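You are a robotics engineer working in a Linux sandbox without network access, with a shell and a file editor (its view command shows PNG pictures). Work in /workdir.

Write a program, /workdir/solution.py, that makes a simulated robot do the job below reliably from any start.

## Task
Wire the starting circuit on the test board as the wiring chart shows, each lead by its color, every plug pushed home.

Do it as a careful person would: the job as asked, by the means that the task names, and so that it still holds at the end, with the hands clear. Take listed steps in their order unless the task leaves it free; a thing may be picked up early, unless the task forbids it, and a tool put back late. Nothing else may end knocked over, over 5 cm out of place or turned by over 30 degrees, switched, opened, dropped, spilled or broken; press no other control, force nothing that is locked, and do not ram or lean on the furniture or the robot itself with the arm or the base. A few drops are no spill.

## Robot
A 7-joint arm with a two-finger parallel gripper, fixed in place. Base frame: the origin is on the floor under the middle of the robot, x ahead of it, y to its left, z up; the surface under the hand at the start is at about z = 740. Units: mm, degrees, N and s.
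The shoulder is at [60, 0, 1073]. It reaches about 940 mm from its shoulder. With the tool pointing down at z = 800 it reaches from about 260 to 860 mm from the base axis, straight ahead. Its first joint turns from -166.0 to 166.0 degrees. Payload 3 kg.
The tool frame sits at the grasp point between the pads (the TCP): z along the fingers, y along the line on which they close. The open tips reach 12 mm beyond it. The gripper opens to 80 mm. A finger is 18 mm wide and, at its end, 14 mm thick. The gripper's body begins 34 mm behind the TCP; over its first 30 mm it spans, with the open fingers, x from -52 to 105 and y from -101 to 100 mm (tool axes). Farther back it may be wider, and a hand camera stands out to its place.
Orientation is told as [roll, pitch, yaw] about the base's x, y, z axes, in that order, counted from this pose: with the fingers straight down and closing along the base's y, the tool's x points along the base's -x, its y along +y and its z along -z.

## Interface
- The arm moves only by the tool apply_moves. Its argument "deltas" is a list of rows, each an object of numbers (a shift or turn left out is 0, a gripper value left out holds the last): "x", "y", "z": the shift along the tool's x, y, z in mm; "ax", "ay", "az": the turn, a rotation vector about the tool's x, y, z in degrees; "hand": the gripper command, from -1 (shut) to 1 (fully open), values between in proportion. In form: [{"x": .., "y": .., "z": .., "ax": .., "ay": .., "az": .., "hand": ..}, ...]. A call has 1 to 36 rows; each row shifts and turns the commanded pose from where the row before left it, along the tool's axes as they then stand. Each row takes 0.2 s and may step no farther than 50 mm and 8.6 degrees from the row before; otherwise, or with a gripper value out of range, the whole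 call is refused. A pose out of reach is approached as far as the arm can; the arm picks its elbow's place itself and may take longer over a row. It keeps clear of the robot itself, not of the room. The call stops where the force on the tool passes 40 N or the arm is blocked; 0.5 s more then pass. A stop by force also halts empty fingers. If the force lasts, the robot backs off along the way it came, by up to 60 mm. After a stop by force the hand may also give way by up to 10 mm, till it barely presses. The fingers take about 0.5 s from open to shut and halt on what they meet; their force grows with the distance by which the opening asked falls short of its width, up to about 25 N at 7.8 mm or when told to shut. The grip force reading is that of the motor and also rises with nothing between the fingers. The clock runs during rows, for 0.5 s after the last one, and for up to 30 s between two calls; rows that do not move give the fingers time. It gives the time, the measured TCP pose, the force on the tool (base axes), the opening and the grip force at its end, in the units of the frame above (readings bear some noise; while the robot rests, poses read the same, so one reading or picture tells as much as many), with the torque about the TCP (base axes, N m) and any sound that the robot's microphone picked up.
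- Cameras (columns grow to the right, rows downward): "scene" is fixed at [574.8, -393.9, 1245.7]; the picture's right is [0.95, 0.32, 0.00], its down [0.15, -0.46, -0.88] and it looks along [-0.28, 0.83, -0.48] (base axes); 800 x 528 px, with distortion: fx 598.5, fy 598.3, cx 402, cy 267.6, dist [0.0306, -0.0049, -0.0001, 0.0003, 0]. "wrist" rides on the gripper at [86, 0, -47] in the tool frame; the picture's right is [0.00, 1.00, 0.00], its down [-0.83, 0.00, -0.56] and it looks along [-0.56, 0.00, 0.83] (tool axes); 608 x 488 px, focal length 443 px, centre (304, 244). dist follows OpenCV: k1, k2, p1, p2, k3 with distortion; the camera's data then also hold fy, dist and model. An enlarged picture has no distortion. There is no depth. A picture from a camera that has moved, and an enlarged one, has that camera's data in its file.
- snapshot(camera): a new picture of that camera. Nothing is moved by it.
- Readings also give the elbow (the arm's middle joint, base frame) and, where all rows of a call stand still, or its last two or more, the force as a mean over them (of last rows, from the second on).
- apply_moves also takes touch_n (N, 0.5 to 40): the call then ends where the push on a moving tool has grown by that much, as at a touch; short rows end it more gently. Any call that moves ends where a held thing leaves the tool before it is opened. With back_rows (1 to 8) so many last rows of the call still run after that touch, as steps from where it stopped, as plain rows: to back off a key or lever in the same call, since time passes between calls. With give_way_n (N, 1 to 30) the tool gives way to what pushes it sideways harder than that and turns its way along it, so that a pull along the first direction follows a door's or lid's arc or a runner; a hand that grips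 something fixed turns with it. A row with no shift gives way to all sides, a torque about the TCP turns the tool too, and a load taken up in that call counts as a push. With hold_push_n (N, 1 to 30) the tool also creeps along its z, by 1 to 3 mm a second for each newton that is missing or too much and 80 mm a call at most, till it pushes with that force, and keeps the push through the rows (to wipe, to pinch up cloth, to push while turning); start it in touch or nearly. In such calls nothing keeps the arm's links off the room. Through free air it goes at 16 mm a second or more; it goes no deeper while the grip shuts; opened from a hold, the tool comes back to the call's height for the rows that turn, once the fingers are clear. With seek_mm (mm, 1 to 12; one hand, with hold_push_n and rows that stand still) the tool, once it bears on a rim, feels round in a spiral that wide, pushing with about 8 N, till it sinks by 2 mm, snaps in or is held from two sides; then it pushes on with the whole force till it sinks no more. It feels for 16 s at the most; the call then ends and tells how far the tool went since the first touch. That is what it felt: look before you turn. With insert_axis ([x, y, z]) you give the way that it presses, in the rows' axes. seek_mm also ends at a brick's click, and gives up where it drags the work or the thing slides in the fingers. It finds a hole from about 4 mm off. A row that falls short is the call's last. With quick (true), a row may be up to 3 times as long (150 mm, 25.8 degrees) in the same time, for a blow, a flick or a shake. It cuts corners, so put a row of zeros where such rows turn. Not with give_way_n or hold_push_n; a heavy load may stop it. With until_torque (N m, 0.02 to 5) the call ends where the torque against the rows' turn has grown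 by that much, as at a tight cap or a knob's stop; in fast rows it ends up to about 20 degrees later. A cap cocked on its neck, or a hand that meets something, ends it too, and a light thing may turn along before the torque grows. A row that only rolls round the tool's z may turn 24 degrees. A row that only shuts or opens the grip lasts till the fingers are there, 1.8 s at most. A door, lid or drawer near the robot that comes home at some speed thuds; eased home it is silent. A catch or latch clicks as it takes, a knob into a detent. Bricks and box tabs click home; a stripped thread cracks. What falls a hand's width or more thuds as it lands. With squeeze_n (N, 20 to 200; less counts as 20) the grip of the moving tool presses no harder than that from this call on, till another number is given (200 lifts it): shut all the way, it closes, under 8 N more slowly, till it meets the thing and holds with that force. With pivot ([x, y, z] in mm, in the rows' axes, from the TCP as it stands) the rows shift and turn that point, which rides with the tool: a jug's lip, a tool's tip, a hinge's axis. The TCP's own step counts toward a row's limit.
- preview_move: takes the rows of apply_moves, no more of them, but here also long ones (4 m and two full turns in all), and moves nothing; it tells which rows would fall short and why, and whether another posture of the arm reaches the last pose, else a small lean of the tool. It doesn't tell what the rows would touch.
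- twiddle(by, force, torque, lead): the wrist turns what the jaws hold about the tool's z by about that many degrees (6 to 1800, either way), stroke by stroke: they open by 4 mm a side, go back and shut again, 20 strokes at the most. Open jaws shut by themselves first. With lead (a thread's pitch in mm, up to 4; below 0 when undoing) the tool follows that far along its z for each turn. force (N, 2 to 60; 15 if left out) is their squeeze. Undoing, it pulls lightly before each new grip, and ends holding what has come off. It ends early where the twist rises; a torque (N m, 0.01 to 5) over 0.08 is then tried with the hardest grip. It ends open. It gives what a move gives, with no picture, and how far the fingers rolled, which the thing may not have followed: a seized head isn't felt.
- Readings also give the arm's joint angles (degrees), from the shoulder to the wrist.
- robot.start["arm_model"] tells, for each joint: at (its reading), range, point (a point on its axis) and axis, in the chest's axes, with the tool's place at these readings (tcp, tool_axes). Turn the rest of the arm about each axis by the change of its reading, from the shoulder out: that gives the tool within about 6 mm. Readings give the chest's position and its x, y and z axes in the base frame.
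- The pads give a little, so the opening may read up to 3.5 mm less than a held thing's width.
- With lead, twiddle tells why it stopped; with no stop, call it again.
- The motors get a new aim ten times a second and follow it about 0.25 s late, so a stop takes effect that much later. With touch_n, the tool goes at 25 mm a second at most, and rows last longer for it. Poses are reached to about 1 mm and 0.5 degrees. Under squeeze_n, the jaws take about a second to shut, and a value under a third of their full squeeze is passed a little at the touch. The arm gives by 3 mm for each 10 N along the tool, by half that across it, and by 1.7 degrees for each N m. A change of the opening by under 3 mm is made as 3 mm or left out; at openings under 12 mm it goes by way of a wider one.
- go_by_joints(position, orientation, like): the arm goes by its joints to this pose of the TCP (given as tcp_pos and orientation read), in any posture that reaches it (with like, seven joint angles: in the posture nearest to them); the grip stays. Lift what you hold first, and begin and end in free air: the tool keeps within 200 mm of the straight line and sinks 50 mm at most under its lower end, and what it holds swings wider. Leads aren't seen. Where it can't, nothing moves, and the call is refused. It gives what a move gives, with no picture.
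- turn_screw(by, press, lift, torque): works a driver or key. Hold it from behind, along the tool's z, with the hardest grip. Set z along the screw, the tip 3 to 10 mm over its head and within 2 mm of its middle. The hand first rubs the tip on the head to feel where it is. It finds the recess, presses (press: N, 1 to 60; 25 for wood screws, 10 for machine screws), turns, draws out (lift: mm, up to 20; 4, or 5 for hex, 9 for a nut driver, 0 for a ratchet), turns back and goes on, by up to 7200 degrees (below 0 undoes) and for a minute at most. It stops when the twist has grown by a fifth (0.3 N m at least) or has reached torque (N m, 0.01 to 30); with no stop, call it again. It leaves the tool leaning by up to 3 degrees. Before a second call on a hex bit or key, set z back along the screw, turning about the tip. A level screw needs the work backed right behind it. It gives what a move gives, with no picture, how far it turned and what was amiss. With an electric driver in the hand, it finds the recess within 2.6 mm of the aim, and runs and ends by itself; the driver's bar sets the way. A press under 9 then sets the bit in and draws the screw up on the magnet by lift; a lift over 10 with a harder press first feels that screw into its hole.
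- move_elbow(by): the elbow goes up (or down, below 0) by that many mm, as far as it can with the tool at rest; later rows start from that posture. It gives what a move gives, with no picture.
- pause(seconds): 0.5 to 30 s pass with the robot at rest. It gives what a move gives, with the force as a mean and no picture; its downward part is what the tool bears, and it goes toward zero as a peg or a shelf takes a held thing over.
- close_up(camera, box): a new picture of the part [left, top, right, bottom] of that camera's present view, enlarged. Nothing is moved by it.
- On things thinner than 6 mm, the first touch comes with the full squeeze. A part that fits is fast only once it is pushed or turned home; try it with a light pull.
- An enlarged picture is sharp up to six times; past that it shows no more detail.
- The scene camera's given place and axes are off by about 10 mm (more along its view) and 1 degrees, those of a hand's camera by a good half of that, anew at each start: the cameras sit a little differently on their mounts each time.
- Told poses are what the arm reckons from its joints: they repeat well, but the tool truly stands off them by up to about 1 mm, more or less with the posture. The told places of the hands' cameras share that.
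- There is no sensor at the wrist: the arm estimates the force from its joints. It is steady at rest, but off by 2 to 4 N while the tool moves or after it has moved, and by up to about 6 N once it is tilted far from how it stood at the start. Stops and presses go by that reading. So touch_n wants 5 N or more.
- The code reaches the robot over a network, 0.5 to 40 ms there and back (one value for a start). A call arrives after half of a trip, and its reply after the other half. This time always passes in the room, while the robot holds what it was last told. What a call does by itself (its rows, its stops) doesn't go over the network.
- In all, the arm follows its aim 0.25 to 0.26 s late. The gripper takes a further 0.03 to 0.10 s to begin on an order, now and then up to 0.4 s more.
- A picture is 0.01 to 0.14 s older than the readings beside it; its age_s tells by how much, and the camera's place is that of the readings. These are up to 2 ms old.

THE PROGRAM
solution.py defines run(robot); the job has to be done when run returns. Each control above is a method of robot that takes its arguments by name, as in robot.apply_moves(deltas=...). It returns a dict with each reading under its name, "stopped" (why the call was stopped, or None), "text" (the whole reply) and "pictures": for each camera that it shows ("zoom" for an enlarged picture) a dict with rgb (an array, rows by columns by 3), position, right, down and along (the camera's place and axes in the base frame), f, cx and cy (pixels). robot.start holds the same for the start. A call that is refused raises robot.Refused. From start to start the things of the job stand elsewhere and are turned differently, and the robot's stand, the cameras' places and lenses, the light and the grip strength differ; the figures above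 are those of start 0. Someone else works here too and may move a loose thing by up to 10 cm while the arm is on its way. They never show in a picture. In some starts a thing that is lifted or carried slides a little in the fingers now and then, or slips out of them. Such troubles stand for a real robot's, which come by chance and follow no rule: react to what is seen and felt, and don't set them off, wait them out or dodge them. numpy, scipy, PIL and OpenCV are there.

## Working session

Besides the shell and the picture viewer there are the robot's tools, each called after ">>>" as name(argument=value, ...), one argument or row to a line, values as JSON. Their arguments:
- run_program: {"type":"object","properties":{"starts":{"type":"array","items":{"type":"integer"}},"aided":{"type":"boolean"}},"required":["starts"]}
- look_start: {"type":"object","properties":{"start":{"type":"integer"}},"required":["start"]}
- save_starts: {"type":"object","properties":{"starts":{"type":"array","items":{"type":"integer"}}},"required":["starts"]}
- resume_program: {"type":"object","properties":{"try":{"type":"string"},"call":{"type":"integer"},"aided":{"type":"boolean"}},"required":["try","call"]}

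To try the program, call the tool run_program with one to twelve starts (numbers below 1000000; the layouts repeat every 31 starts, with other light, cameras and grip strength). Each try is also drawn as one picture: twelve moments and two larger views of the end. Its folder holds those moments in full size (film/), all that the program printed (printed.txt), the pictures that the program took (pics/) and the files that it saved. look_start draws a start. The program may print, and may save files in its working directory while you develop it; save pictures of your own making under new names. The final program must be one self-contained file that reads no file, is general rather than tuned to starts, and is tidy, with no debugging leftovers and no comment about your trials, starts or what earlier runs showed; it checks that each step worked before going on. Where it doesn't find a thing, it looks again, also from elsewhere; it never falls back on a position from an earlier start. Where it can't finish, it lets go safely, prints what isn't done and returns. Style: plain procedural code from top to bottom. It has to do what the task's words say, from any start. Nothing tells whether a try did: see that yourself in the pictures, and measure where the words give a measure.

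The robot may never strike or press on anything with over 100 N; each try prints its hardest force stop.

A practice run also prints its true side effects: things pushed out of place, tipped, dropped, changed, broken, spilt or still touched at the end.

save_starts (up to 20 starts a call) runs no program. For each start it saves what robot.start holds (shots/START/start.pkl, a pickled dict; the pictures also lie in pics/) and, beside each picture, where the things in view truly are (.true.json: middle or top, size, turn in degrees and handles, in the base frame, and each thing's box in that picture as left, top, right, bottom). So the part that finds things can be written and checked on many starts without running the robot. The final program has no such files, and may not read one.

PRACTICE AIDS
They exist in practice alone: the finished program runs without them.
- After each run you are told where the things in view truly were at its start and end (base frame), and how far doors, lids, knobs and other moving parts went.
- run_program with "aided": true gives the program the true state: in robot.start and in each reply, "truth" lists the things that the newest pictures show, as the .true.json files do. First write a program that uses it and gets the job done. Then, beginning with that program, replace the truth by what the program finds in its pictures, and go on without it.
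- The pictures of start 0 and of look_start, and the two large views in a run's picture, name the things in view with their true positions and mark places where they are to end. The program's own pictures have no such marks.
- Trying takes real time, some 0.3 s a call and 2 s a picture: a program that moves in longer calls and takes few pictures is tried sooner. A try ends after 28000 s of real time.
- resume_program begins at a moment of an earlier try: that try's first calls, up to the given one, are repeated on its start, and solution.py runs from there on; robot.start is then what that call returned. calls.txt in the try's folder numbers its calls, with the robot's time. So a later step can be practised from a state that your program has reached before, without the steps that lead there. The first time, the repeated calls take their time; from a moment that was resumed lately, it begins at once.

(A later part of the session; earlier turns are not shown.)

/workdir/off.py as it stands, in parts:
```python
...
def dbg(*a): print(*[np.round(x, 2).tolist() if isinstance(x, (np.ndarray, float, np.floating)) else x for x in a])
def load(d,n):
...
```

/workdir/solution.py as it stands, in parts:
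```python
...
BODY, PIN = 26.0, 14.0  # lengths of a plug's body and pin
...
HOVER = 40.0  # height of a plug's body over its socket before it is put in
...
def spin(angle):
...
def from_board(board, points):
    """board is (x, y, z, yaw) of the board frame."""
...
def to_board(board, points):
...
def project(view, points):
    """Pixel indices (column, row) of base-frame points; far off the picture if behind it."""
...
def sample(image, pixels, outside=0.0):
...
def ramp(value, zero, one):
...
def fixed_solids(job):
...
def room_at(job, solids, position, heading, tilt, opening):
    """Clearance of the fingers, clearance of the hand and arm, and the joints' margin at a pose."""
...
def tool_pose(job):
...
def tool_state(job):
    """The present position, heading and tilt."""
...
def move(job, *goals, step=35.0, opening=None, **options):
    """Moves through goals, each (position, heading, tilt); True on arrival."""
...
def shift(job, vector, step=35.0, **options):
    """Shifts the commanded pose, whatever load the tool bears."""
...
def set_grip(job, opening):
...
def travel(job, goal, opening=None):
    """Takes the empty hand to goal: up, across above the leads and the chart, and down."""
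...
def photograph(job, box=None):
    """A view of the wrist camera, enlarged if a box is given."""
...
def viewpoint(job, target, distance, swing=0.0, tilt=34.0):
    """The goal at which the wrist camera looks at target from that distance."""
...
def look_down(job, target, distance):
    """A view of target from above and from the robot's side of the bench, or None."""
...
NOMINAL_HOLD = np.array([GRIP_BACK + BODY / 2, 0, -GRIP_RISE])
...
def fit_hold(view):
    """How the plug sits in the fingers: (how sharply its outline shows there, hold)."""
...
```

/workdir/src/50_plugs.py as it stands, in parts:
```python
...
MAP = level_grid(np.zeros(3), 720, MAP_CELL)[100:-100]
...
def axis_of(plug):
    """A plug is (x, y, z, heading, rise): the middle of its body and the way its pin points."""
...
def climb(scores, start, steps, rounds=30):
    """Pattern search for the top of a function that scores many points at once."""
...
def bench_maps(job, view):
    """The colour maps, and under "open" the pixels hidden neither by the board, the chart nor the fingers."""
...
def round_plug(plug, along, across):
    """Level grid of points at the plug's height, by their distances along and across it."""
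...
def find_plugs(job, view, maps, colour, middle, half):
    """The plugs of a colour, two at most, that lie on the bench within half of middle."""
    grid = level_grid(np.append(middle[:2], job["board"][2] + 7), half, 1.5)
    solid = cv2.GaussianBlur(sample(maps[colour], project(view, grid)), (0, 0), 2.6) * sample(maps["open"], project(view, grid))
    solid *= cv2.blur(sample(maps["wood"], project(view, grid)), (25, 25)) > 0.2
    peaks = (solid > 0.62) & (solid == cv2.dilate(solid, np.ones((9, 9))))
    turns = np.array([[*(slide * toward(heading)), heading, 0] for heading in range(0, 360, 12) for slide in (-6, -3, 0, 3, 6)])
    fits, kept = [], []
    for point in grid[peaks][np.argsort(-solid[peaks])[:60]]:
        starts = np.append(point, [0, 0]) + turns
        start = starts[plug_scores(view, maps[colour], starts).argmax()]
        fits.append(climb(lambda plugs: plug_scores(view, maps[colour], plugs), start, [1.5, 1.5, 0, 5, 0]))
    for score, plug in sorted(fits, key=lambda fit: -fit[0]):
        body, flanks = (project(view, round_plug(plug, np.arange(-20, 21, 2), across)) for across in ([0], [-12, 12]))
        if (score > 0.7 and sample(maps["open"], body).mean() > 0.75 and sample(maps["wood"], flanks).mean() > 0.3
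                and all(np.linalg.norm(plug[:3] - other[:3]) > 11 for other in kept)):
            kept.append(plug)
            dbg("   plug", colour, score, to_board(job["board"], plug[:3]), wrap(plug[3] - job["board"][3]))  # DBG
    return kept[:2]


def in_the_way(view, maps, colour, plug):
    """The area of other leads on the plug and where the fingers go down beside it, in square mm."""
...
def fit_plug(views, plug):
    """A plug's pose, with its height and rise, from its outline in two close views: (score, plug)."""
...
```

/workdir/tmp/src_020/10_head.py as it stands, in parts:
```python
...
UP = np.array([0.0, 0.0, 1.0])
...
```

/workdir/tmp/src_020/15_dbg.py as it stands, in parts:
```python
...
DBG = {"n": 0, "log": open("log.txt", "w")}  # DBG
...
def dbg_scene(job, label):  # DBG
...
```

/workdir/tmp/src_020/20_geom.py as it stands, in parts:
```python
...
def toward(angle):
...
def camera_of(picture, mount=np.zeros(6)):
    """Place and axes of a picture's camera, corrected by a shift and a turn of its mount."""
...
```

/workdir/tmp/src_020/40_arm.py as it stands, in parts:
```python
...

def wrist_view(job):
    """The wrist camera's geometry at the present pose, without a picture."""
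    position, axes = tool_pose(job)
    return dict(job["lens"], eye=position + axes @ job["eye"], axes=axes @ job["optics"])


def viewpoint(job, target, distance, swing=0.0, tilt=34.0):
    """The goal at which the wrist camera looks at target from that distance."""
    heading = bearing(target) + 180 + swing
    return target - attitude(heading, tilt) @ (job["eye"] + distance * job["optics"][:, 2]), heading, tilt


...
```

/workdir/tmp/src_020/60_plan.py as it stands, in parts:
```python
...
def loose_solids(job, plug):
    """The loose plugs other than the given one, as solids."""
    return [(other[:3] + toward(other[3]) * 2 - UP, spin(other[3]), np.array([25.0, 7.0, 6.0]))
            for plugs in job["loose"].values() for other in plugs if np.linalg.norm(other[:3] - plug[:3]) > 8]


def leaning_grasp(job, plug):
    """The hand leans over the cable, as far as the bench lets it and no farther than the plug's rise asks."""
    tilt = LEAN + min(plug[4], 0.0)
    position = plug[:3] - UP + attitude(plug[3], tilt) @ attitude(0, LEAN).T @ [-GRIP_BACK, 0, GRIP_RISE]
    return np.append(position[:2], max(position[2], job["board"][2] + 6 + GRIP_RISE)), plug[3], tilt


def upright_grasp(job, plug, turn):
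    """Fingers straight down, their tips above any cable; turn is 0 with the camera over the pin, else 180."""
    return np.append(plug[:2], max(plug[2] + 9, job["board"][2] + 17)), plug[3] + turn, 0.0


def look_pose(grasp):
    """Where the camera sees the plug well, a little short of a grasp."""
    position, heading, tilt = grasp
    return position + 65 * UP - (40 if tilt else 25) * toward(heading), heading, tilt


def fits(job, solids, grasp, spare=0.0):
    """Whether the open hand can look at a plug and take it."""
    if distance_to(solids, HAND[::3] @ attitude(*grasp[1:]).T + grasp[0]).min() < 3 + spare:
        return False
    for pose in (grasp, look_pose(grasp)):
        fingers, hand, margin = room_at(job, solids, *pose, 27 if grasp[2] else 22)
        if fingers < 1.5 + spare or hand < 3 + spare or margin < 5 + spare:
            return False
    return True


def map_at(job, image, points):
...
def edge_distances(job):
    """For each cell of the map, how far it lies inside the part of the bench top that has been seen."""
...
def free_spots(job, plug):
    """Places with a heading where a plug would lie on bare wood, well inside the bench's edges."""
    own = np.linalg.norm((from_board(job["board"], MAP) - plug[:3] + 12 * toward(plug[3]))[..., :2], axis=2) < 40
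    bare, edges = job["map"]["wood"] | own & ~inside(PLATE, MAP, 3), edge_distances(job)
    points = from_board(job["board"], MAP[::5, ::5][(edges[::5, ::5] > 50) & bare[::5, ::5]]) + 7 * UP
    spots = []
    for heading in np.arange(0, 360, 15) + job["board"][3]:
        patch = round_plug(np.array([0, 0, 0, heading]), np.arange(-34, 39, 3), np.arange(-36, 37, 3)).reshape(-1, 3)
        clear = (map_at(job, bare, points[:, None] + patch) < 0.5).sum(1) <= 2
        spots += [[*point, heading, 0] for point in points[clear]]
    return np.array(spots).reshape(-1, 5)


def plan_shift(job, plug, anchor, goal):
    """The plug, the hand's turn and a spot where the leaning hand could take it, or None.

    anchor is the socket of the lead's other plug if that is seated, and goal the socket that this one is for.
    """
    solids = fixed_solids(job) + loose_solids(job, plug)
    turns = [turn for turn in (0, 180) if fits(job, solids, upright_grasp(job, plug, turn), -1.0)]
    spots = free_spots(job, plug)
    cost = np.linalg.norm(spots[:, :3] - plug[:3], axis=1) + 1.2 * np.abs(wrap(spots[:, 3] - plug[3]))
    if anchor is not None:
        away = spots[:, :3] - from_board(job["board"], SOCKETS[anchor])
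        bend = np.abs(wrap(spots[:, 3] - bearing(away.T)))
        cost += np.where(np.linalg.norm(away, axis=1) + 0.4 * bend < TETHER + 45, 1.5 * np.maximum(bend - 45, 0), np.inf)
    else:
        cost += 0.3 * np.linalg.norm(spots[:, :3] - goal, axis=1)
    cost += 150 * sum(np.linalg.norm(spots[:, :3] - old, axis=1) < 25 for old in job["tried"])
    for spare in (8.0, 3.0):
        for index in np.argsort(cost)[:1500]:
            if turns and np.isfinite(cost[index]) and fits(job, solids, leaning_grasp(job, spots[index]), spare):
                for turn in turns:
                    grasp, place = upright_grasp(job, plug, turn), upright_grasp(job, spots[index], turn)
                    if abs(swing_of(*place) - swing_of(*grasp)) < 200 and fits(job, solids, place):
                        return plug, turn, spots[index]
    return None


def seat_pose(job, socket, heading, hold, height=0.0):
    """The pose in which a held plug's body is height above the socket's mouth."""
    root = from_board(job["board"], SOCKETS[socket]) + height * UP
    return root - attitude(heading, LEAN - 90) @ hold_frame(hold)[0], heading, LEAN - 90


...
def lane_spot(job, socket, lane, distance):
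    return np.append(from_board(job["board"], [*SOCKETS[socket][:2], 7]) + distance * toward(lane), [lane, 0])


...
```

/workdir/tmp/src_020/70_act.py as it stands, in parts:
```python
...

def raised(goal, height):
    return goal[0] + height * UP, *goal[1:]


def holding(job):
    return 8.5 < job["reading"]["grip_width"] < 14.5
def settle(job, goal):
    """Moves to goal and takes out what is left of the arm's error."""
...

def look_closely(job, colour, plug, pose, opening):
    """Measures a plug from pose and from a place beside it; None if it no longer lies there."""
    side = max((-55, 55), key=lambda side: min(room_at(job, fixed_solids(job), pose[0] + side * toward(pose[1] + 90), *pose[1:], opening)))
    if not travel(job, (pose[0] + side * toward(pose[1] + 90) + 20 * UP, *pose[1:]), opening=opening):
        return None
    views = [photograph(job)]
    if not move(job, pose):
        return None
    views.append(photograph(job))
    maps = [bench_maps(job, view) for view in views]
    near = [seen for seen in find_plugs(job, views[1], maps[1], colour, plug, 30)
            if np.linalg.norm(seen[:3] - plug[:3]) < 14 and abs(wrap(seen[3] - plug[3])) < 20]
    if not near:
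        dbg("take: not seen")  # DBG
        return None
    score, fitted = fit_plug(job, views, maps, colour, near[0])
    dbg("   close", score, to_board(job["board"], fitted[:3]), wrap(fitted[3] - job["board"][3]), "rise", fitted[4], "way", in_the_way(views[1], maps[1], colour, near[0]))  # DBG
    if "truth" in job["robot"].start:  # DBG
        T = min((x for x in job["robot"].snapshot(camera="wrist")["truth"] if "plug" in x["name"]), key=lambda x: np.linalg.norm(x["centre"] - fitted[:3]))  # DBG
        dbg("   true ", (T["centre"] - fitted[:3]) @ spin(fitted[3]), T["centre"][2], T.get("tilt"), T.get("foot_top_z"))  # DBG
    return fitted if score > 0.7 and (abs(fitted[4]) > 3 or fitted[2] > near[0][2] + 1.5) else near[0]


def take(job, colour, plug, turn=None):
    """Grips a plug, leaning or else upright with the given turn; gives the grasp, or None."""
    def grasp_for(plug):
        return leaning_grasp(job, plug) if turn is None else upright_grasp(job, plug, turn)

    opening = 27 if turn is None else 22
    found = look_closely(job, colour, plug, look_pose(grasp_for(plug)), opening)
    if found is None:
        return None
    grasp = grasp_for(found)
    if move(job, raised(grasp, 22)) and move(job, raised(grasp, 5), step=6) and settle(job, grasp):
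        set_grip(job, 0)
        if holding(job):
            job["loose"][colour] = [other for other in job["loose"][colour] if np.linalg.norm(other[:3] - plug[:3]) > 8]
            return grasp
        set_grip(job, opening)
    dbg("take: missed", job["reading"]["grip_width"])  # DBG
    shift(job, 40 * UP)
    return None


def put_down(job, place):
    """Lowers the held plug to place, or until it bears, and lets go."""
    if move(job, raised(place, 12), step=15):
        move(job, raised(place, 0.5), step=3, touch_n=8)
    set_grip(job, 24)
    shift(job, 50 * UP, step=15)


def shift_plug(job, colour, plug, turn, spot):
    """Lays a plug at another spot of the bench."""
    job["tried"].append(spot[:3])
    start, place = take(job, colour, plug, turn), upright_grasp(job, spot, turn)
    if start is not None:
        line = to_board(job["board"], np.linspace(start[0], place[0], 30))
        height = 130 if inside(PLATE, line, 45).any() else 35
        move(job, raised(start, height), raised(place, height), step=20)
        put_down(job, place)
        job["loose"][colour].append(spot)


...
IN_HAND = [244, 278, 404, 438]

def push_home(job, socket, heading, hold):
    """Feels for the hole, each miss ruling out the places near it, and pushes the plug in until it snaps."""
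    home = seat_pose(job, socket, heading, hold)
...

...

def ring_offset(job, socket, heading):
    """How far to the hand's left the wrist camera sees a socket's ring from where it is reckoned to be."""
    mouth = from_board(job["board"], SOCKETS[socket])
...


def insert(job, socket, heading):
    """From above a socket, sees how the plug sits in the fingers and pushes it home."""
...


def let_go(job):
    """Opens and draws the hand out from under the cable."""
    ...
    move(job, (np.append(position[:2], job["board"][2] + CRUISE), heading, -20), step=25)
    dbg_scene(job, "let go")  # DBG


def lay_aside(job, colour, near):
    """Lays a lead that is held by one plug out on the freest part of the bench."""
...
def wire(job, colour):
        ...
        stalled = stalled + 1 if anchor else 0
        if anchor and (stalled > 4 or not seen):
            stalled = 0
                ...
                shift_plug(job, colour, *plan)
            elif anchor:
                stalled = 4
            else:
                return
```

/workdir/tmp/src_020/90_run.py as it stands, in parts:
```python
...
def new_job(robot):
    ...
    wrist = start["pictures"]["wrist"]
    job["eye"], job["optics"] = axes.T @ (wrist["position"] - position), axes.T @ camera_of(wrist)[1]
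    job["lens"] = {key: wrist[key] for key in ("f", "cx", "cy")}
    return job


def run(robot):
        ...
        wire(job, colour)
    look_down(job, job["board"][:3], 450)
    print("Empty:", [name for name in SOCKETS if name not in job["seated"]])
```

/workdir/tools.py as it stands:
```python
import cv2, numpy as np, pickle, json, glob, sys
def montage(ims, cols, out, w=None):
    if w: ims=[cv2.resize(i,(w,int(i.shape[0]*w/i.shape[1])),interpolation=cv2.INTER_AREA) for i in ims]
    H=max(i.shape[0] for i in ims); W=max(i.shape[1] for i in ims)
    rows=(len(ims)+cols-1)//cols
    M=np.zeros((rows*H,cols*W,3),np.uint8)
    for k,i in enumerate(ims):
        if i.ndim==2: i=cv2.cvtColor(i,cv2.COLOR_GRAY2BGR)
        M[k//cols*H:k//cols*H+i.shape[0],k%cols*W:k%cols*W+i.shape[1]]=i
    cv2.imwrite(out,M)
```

```bash
cd /workdir && python - <<'E'
p='src/70_act.py'; s=open(p).read()
s=s.replace("fit_plug(job, views, maps, colour, near[0])","fit_plug(views, near[0])")
s=s.replace('''    return fitted if score > 0.7 and (abs(fitted[4]) > 3 or fitted[2] > near[0][2] + 1.5) else near[0]
''','''    fitted[4] *= abs(fitted[4]) > 3
    resting = job["board"][2] + 6 - 0.21 * min(fitted[4], 0)
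    fitted[2] = max(resting, fitted[2] - 1)
    return fitted if score > 0.35 else near[0]
''')
old=s[s.index('def ring_offset'):s.index('def insert')]
s=s.replace(old,'').replace("        ring_offset(job, socket, heading)\n","")
open(p,'w').write(s)
p='src/60_plan.py'; s=open(p).read()
s=s.replace("plug[:3] - UP + attitude","plug[:3] + attitude").replace("toward(other[3]) * 2 - UP","toward(other[3]) * 2").replace("+ 7 * UP","+ 6 * UP").replace("[:2], 7])","[:2], 6])").replace("plug[2] + 9,","plug[2] + 10,")
open(p,'w').write(s)
p='src/50_plugs.py'; s=open(p).read()
s=s.replace('job["board"][2] + 7','job["board"][2] + 6')
open(p,'w').write(s)
p='src/40_arm.py'; s=open(p).read()
old=s[s.index('def wrist_view'):s.index('def viewpoint')]
s=s.replace(old,'').replace('job["optics"][:, 2]','job["gaze"]')
open(p,'w').write(s)
p='src/90_run.py'; s=open(p).read()
s=s.replace('''job["optics"] = axes.T @ (wrist["position"] - position), axes.T @ camera_of(wrist)[1]
    job["lens"] = {key: wrist[key] for key in ("f", "cx", "cy")}
''','''job["gaze"] = axes.T @ (wrist["position"] - position), axes.T @ wrist["along"]
''')
open(p,'w').write(s)
E
./tr.sh 4 | grep -v -e '   true' -e '^ring' | cut -c1-130 | awk '/wire green/,0' | grep -v '^probe.* 1[234]\.[0-9]*\] pushed'; grep -n scene runs/020_start4/log.txt | tr '\n' ' '
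```

```text
== wire green ['BLADE OUT', 'SOLENOID COIL'] [0, 0] t 221.5
   close 0.99 [-389.72, -145.33, 9.22] -68.39 rise 8.75 way 0
plan SOLENOID COIL 55.0 -35.0
       [t241 z439 tl-0 13,-12 p1] [t248 z441 tl0 13,-12 p5]
hold 0.77 [19.72, 0.24, -9.5]
probe SOLENOID COIL [1.6, -0.02, -0.24] pushed 24.76      snap [-0.8, 0.0, 21.5]
== wire green ['BLADE OUT'] [0] t 283.1
   close 0.99 [268.59, -109.36, 11.88] -21.14 rise 2.19 way 0
plan BLADE OUT 100.0 12.89
       [t306 z313 tl0 12,-16 p1]
hold 0.58 [19.08, 0.51, -9.5]
hold 0.61 [18.51, 0.33, -9.5]
probe BLADE OUT [-2.05, -0.36, 10.37] pushed 11.37    [2.6, 2.2, 15.7]
   mv t=380.4 n=6 [20.5, -41.8, 58.9] sw 206 tilt -41 F [-0.7, -1.6, 1.5] w 11.4 [58, 32, -21, 120, -1, 69, -198]  stopped in row 
       [t380 z59 tl-41 5,-21 p33]
probe BLADE OUT [-6.25, 0.23, -3.13] pushed 20.17     [-0.7, -1.6, 1.5]
       [t391 z267 tl14 7,-20 p-29]
   mv t=396.0 n=4 [261.8, -107.5, 28.6] sw 112 tilt 49 F [0.2, -1.3, 1.4] w 11.0 [43, 34, -29, 133, -73, 35, -27]  stopped in row 
== wire green ['BLADE OUT'] [0] t 405.2
   close 0.99 [257.39, -99.14, 11.84] -49.08 rise -4.38 way 0
plan BLADE OUT 100.0 12.89
       [t427 z319 tl0 13,-13 p-8] [t432 z103 tl-41 13,-11 p5]
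hold 0.75 [20.34, 0.24, -9.5]
       [t462 z70 tl-42 13,-12 p8]
probe BLADE OUT [4.63, -0.05, 4.94] pushed 23.24      [-3.4, -1.3, 34.9]
hold 0.75 [19.27, 0.33, -9.5]
       [t485 z68 tl-41 13,-12 p5]
probe BLADE OUT [3.93, 0.16, 5.11] pushed 23.01      [-3.1, -2.8, 34.8]
       [t496 z305 tl5 12,-12 p-4]
== wire green ['BLADE OUT'] [0] t 509.9
shift (0, [270.0, -105.0, 7.0], -60)
   close 1.0 [254.21, -98.93, 12.5] -53.83 rise -15.62 way 0
== wire green ['BLADE OUT'] [0] t 533.7
   close 0.99 [269.25, -98.85, 10.38] -59.95 rise 8.44 way 0
plan BLADE OUT 100.0 12.89
       [t553 z319 tl-0 13,-13 p-1]
hold 0.76 [19.43, -0.07, -9.5]
probe BLADE OUT [3.19, 0.47, 0.15] pushed 20.35    snap [-0.3, 1.2, 14.2]
== wire yellow ['BLADE IN', 'BRAKE OUT'] [0, 0] t 587.4
   close 0.99 [-266.04, -110.32, 8.69] -71.08 rise 7.81 way 0
plan BRAKE OUT -70.0 0.0
   mv t=606.8 n=19 [-281.7, -65.9, 440.2] sw -2 tilt 0 F [-0.7, -2.2, 0.4] w 11.4 [32, -24, 35, 122, 13, 78, -2] thud
       [t607 z440 tl0 14,-11 p5] [t625 z104 tl-41 14,-9 p9]
hold 0.75 [20.19, 0.93, -9.5]
probe BRAKE OUT [-3.15, 0.6, 10.09] pushed 10.59    [-1.8, -4.5, 13.4]
probe BRAKE OUT [-2.77, 1.22, 4.29] pushed 23.49      [-9.1, -2.3, 34.4]
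hold 0.73 [18.04, 0.21, -9.5]
       [t662 z69 tl-42 11,-8 p9]
probe BRAKE OUT [-2.51, 0.18, 4.74] pushed 22.74      [-8.8, -4.2, 34.0]
       [t672 z440 tl-0 10,-8 p6]
== wire yellow ['BLADE IN', 'BRAKE OUT'] [1, 0] t 690.4
   close 0.98 [251.88, 193.64, 6.72] 101.3 rise 4.38 way 132
plan BRAKE OUT -70.0 0.0
       [t713 z435 tl-0 13,-10 p3]
hold 0.77 [19.58, 0.08, -9.5]
probe BRAKE OUT [-0.36, 0.17, -0.1] pushed 20.8    snap [-1.6, -4.2, 12.7]
== wire yellow ['BLADE IN'] [0] t 749.2
   close 0.96 [374.04, -33.84, 10.62] 28.48 rise 5.0 way 0
plan BLADE IN 85.0 15.35
       [t771 z269 tl-0 13,-14 p0]
hold 0.76 [20.12, 0.4, -9.5]
probe BLADE IN [4.82, 0.28, -0.43] pushed 20.27    snap [0.0, -0.4, 12.7]
== wire red ['KEY B', 'BATTERY +'] [0, 0] t 828.5
   close 0.99 [-275.45, -32.21, 7.47] -76.77 rise 5.62 way 0
plan KEY B 110.0 -160.0
       [t848 z440 tl0 14,-10 p1] [t864 z102 tl-41 14,-10 p4]
hold 0.75 [21.47, -0.49, -9.5]
probe KEY B [-0.12, -0.16, -0.78] pushed 21.12    snap [1.1, 0.0, 12.9]
== wire red ['BATTERY +'] [0] t 889.1
   close 0.99 [-391.01, -127.98, 9.22] 174.17 rise 8.75 way 0
plan BATTERY + 90.0 15.81
       [t912 z317 tl-0 14,-11 p4]
hold 0.77 [20.95, -0.2, -9.5]
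probe BATTERY + [1.19, 0.14, -0.67] pushed 22.83     snap [0.4, 1.6, 14.7]
== wire black ['SOLENOID GND', 'BATTERY -'] [343, 280] t 943.4
shift None
137:   scene 1 hover BRAKE IN 160:   scene 2 let go 193:   scene 3 hover KEY S 218:   scene 4 let go 256:   scene 5 hover SOLENOID COIL 273:   scene 6 let go 308:   scene 7 hover BLADE OUT 358:   scene 8 hover BLADE OUT 446:   scene 9 hover BLADE OUT 491:   scene 10 hover BLADE OUT 585:   scene 11 hover BLADE OUT 608:   scene 12 let go 644:   scene 13 hover BRAKE OUT 675:   scene 14 hover BRAKE OUT 738:   scene 15 hover BRAKE OUT 753:   scene 16 let go 784:   scene 17 hover BLADE IN 841:   scene 18 let go 875:   scene 19 hover KEY B 890:   scene 20 let go 922:   scene 21 hover BATTERY + 936:   scene 22 let go 
```

```bash
cd /workdir
python - <<'E'
p='src/70_act.py'; s=open(p).read()
old=s[s.index('def push_home'):s.index('def let_go')]
new='''def push(job, home):
    """Pushes the pin down for as long as it goes in, then takes the load off: (snapped, depth reached)."""
    def depth():
        return home[2] + PIN - tool_pose(job)[0][2]

    job["heard"], asked = "", depth()
    for goal, needed in ((4, 1.7), (8, 4), (13, 7.5), (18, 10.5), (20.5, 12), (23, PIN)):
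        if goal > asked:
            asked = goal if shift(job, (asked - goal) * UP, step=2) else depth()
            if "snap" in job["heard"] or asked < goal or depth() < needed:
                break
    reached = depth()
    dbg("probe", (tool_pose(job)[0] - home) @ spin(tool_state(job)[1]), "asked", asked, job["heard"], job["reading"]["force"])  # DBG
    shift(job, max(0.0, asked - reached) * UP, step=3)
    return "snap" in job["heard"], reached


def push_home(job, socket, heading, hold):
    """Feels for the hole, each miss ruling out the places near it, and pushes the plug in until it snaps."""
    home = seat_pose(job, socket, heading, hold)
    along, across = np.meshgrid(np.arange(-9, 6.1, 0.25), np.arange(-3.5, 3.6, 0.25))
    holes = home[0] + along[..., None] * toward(heading) + across[..., None] * toward(heading + 90)
    belief = np.exp(-0.5 * ((along + 0.9) / np.where(along < -0.9, 2.6, 1.9)) ** 2 - 0.5 * (across / 0.6) ** 2)
    for _ in range(8):
        aim = holes.reshape(-1, 3)[cv2.GaussianBlur(belief, (0, 0), 3.5).argmax()]
        if not settle(job, (aim + (PIN + 2.5) * UP, *home[1:])) or not holding(job):
            return False
        snapped, depth = push(job, home[0])
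        if not snapped and 5 < depth < PIN - 2:
            # A plug that leans in the fingers jams; let go, the socket sets it straight.
            home = seat_pose(job, socket, heading, NOMINAL_HOLD + [1.5, 0, 0])
            set_grip(job, 18)
            settle(job, raised(home, PIN - depth))
            set_grip(job, 0)
            snapped = holding(job) and push(job, home[0])[0]
        if snapped or depth > 5:
            return snapped
        miss = np.linalg.norm((holes - tool_pose(job)[0])[..., :2], axis=2)
        belief = cv2.GaussianBlur(belief * (0.03 + ramp(miss, 1.0, 2.0)), (0, 0), 1.0)
        shift(job, max(1.0, depth + 2.5) * UP, step=5)
    return False


def insert(job, socket, heading):
    """From above a socket, sees how the plug sits in the fingers and pushes it home; else it comes back up."""
    score, hold = fit_hold(photograph(job, IN_HAND))
    dbg("hold", score, hold)  # DBG
    dbg_scene(job, "hover " + socket)  # DBG
    if holding(job) and score > 0.55 and hold[0] > 15.5 and push_home(job, socket, heading, hold):
        job["seated"][socket] = heading
        return True
    if not holding(job):
        let_go(job)
    else:
        shift(job, (seat_pose(job, socket, heading, NOMINAL_HOLD, HOVER)[0][2] - tool_pose(job)[0][2]) * UP, step=6)
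    return False


'''
s=s.replace(old,new)
old=s[s.index('def look_closely'):s.index('    near = [seen for')]
new='''def two_views(job, pose, opening):
    """Views from a place beside pose and from pose, where the hand then is; None if it cannot get there."""
    sides = [(pose[0] + side * toward(pose[1] + 90) + 20 * UP, *pose[1:]) for side in (-55, 55)]
    if not travel(job, max(sides, key=lambda side: min(room_at(job, fixed_solids(job), *side, opening))), opening=opening):
        return None
    first = photograph(job)
    return [first, photograph(job)] if move(job, pose) else None


def look_closely(job, colour, plug, pose, opening):
    """Measures a plug from close by; None if it no longer lies there."""
    views = two_views(job, pose, opening)
    if views is None:
        return None
'''
s=s.replace(old,new).replace("find_plugs(job, views[1], maps[1], colour","find_plugs(job, views[1], bench_maps(job, views[1]), colour").replace(', "way", in_the_way(views[1], maps[1], colour, near[0]))',')')
s=s.replace('''def put_down(''','''def take_cable(job, colour):
    """Grips a lead by a clear stretch of its cable; True if the hand then holds it."""
    for stretch, turn in cable_grasps(job, colour)[:3]:
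        views = two_views(job, look_pose(upright_grasp(job, stretch, turn)), 20)
        score, stretch = fit_cable(job, views, colour, stretch) if views else (0.0, None)
        dbg("cable", score, stretch)  # DBG
        if score > 0.4:
            grasp = np.append(stretch[:2], max(stretch[2] + 7, job["board"][2] + 13)), stretch[3] + turn, 0.0
            if move(job, raised(grasp, 22)) and move(job, grasp, step=5) and 1.5 < set_grip(job, 0) < 8:
                return True
            set_grip(job, 20)
            shift(job, 40 * UP)
    return False


def put_down(''')
s=s.replace('''            elif anchor:
                stalled = 4
            else:
                return
''','''            elif anchor:
                stalled = 4
            elif take_cable(job, colour):
                lay_aside(job, colour, tool_pose(job)[0])
            else:
                return
''')
s=s.replace('''        if anchor and (stalled > 4 or not seen):''','''        if anchor and (stalled > 4 or not seen):''')
open(p,'w').write(s)

p='src/50_plugs.py'; s=open(p).read()
s+='''

def fit_cable(job, views, colour, stretch):
    """A level stretch of cable, given like a plug, from two close views: (score, stretch)."""
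    images = [cv2.GaussianBlur(bench_maps(job, view)[colour], (0, 0), 1.5) for view in views]

    def scores(stretches):
        axes = axis_of(stretches)[:, None]
        line = stretches[:, None, :3] + np.arange(-12, 13, 2.0)[:, None] * axes
        return np.min([sum(weight * sample(image, project(view, line + across * np.cross(axes, UP))).mean(1)
                           for across, weight in ((-1, 0.5), (1, 0.5), (-5, -0.5), (5, -0.5))) for view, image in zip(views, images)], axis=0)

    starts = np.array([[*(stretch[:3] + across * toward(stretch[3] + 90) + lift * UP), stretch[3] + turn, 0]
                       for across in np.arange(-12, 12.1, 1) for lift in range(-4, 21, 3) for turn in range(-24, 25, 6)])
    return climb(scores, starts[scores(starts).argmax()], [0.5, 0.5, 1.5, 3, 0])
'''
open(p,'w').write(s)

p='src/60_plan.py'; s=open(p).read()
s=s.replace('''def seat_pose(''','''def cable_grasps(job, colour):
    """Straight stretches of a lead on bare wood, each with the hand's turn; those a little behind a plug come first."""
    points = from_board(job["board"], MAP[job["map"][colour] & (edge_distances(job) > 15)]) + 6 * UP
    solids = fixed_solids(job) + loose_solids(job, np.zeros(5))
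    options, grasps = [], []
    for heading in np.arange(0, 180, 15) if len(points) else []:
        origin = np.array([0, 0, 0, heading])
        line, flanks = (round_plug(origin, np.arange(-15, 16, 3), across).reshape(-1, 3)
                        for across in ([0], [side * gap for side in (-1, 1) for gap in range(9, 28, 3)]))
        straight = map_at(job, job["map"][colour], points[:, None] + line).mean(1)
        clear = map_at(job, job["map"]["wood"], points[:, None] + flanks).mean(1)
        for point, value in zip(points[straight > 0.6], (straight + 5 * clear)[straight > 0.6]):
            behind = min((np.linalg.norm(plug[:3] - point) for plug in job["loose"][colour]), default=70)
            options.append((value - abs(behind - 70) / 100, np.append(point, [heading, 0])))
    for _, stretch in sorted(options, key=lambda option: -option[0])[:200]:
        if all(np.linalg.norm(stretch[:3] - other[:3]) > 30 for other, _ in grasps):
            grasps += [(stretch, turn) for turn in (0, 180) if fits(job, solids, upright_grasp(job, stretch, turn))][:1]
    return grasps


def seat_pose(''')
open(p,'w').write(s)

p='src/90_run.py'; s=open(p).read()
s=s.replace('''    look_down(job, job["board"][:3], 450)
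''','''    for swing in (-25, 40):  # DBG
        travel(job, viewpoint(job, from_board(job["board"], [0, 0, 50]), 400, swing, 45 if swing < 0 else 55), opening=80) and photograph(job)  # DBG
    look_down(job, job["board"][:3], 450)
''')
open(p,'w').write(s)
p='src/15_dbg.py'; s=open(p).read()
open(p,'w').write(s)
p='src/70_act.py'; s=open(p).read()
s=s.replace('''    dbg_scene(job, "let go")  # DBG
''','')
open(p,'w').write(s)
E
cat > t_cable.py <<'E'
from off import *
d=sys.argv[1]; D=load(d,int(sys.argv[2])); job=D['job']
t=time.time()
for c in sys.argv[3:]:
    print(c,[(to_board(job['board'],s[:3]).round().tolist(),s[3],t) for s,t in cable_grasps(job,c)], [to_board(job['board'],p[:3]).round() for p in job['loose'][c]])
print(time.time()-t)
E
python t_cable.py runs/020_start4 $(ls runs/020_start4/v*.pkl | wc -l) black;  python t_cable.py runs/020_start4 14 red green yellow white; cat src/*.py > solution.py; python -c "import solution"; rm -f log.txt
```

```text
black [] [array([238.,  23.,   7.]), array([219.,  26.,   7.])]
3.795966863632202
red [([-366.0, 81.0, 6.0], np.float64(75.0), 0), ([-324.0, 117.0, 6.0], np.float64(75.0), 0), ([-381.0, 111.0, 6.0], np.float64(75.0), 0), ([-351.0, 51.0, 6.0], np.float64(75.0), 0), ([-339.0, 150.0, 6.0], np.float64(60.0), 0), ([-396.0, 141.0, 6.0], np.float64(75.0), 0), ([-336.0, 18.0, 6.0], np.float64(75.0), 0), ([-405.0, 174.0, 6.0], np.float64(45.0), 0), ([-312.0, 87.0, 6.0], np.float64(60.0), 0), ([-354.0, 180.0, 6.0], np.float64(75.0), 0), ([-300.0, 57.0, 6.0], np.float64(75.0), 0)] [array([-328.,    0.,    7.]), array([-288.,   20.,    7.])]
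green [([-414.0, -81.0, 6.0], np.float64(60.0), 0), ([-456.0, -99.0, 6.0], np.float64(60.0), 0), ([-468.0, -69.0, 6.0], np.float64(75.0), 0), ([-423.0, -51.0, 6.0], np.float64(60.0), 0), ([-402.0, -117.0, 6.0], np.float64(60.0), 0), ([-444.0, -132.0, 6.0], np.float64(75.0), 0), ([-390.0, -147.0, 6.0], np.float64(60.0), 0), ([-432.0, -21.0, 6.0], np.float64(60.0), 0), ([-483.0, -36.0, 6.0], np.float64(75.0), 0), ([-432.0, -162.0, 6.0], np.float64(60.0), 0)] [array([-391., -145.,    7.]), array([-432., -160.,    7.])]
yellow [([-249.0, -30.0, 6.0], np.float64(60.0), 0), ([-291.0, -48.0, 6.0], np.float64(60.0), 0), ([-240.0, -60.0, 6.0], np.float64(60.0), 0), ([-282.0, -78.0, 6.0], np.float64(60.0), 0), ([-228.0, -90.0, 6.0], np.float64(60.0), 0)] [array([-224.,  -96.,    7.]), array([-266., -110.,    7.])]
white [([363.0, 75.0, 6.0], np.float64(30.0), 180), ([405.0, 57.0, 6.0], np.float64(30.0), 180), ([354.0, 42.0, 6.0], np.float64(30.0), 180), ([396.0, 24.0, 6.0], np.float64(30.0), 180), ([414.0, 87.0, 6.0], np.float64(30.0), 180), ([369.0, 105.0, 6.0], np.float64(30.0), 0), ([345.0, 12.0, 6.0], np.float64(30.0), 180), ([375.0, 135.0, 6.0], np.float64(30.0), 0), ([426.0, 123.0, 6.0], np.float64(30.0), 180), ([387.0, -6.0, 6.0], np.float64(30.0), 180)] [array([388.,  -4.,   7.]), array([346.,   7.,   7.])]
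1.3040533065795898
```

```bash
cd /workdir && n=$(ls runs/020_start4/v*.png | wc -l); python - <<E
from tools import *
montage([cv2.imread('runs/020_start4/v%03d.png'%k) for k in (10,$n-1,$n)],3,'tmp/m1.png',w=560)
E
```

```text
(no output)
```

View /workdir/tmp/m1.png

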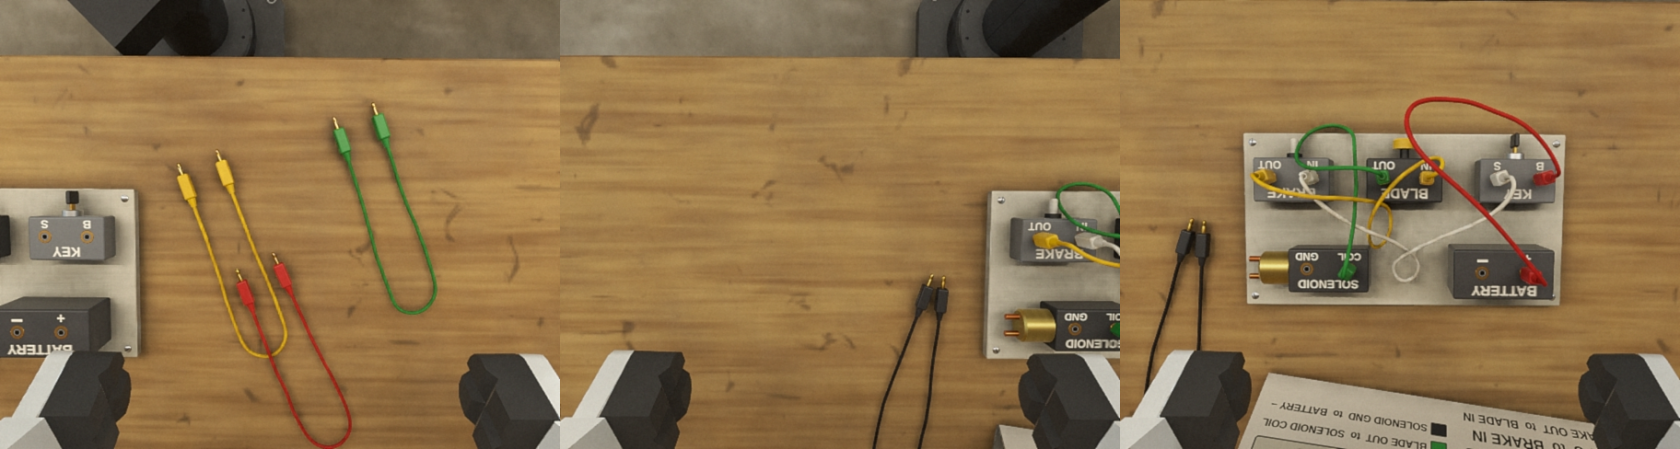

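```bash
cd /workdir && python - <<'E'
p='src/60_plan.py'; s=open(p).read()
s=s.replace('''            grasps += [(stretch, turn) for turn in (0, 180) if fits(job, solids, upright_grasp(job, stretch, turn))][:1]
    return grasps
''','''            turns = (turn + skew for skew in (0, -20, 20, -40, 40) for turn in (0, 180))
            turn = next((turn for turn in turns if fits(job, solids, raised(upright_grasp(job, stretch, turn), -4))), None)
            grasps += [(stretch, turn)] * (turn is not None)
        if len(grasps) == 3:
            break
    return grasps
''')
s=s.replace('''    turns = [turn for turn in (0, 180) if fits(job, solids, upright_grasp(job, plug, turn), -1.0)]
''','''    turns = [turn + skew for skew in (0, -18, 18) for turn in (0, 180) if fits(job, solids, upright_grasp(job, plug, turn + skew), -1.0)]
''')
s=s.replace("upright_grasp(job, spots[index], turn)","upright_grasp(job, spots[index], 180 * round(turn / 180))")
s=s.replace('''def look_pose(''','''def raised(goal, height):
    return goal[0] + height * UP, *goal[1:]


def look_pose(''')
s=s.replace("27 if grasp[2] else 22)","26)")
open(p,'w').write(s)
p='src/70_act.py'; s=open(p).read()
s=s.replace('''def raised(goal, height):
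    return goal[0] + height * UP, *goal[1:]


''','')
s=s.replace("cable_grasps(job, colour)[:3]","cable_grasps(job, colour)").replace("stretch, turn)), 20)","stretch, turn)), 26)").replace("set_grip(job, 20)","set_grip(job, 26)")
s=s.replace("    opening = 27 if turn is None else 22\n","    opening = 26\n")
s=s.replace("upright_grasp(job, spot, turn)","upright_grasp(job, spot, 180 * round(turn / 180))")
open(p,'w').write(s)
E
python t_cable.py runs/020_start4 $(ls runs/020_start4/v*.pkl | wc -l) black; cat src/*.py > solution.py; python -c "import solution"; rm -f log.txt
cat > res.py <<'E'
# res.py RUN : one line per start from the log
import glob,sys,re,collections
for d in sorted(glob.glob(f'runs/{sys.argv[1]}_start*'),key=lambda d:int(d.split('start')[1])):
    L=open(d+'/log.txt').read(); out=[]
    for l in L.split('\n'):
        if l.startswith('== wire'): out.append(' '+l.split()[2][0].upper()+('0' if "] [] t" in l else ''))
        elif l.startswith('probe'): out.append('!' if 'snap' in l else '.' if float(re.findall(r'-?\d+\.\d+',l)[2])>9 else 'j')
        elif l.startswith('shift'): out.append('N' if 'None' in l else 's')
        elif l.startswith('unplug'): out.append('U')
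        elif l.startswith('cable'): out.append('c')
        elif l.startswith('take: not'): out.append('?')
        elif l.startswith('take: miss'): out.append('m')
        elif l.startswith('hold') and float(l.split()[1])<=0.55: out.append('h')
        elif l.startswith('   mv'):
            if ' pop' in l: out.append('[pop]')
            if 'thud' in l: out.append('[thud]')
            m=re.search(r'(stopped|fell|left).*',l)
            if m: out.append('['+('F' if 'force' in m[0] else 'lost' if 'leav' in m[0] or 'left' in m[0] or 'held' in m[0] else m[0][:40])+']')
    print(d.split('start')[1].rjust(3),''.join(out),open(d+'/printed.txt').read().strip()[-80:])
E
python res.py 020
```

```text
black [] [array([238.,  23.,   7.]), array([219.,  26.,   7.])]
12.689201831817627
  2  W! W...! G! Gs G...! Ys Y..! Y..! R! R.! B.! B! Empty: []
  3  W..! Wjj W! Gs G! G..! Ys Y...! Y! R! R! Bs B! B..! Empty: []
  4  Ws W..! W..! G! G...............[F]j[F] G.....j...j Gs G..! Y[thud]...j.j Y! Y........! R! R! BN Empty: ['BATTERY -', 'SOLENOID GND']
```

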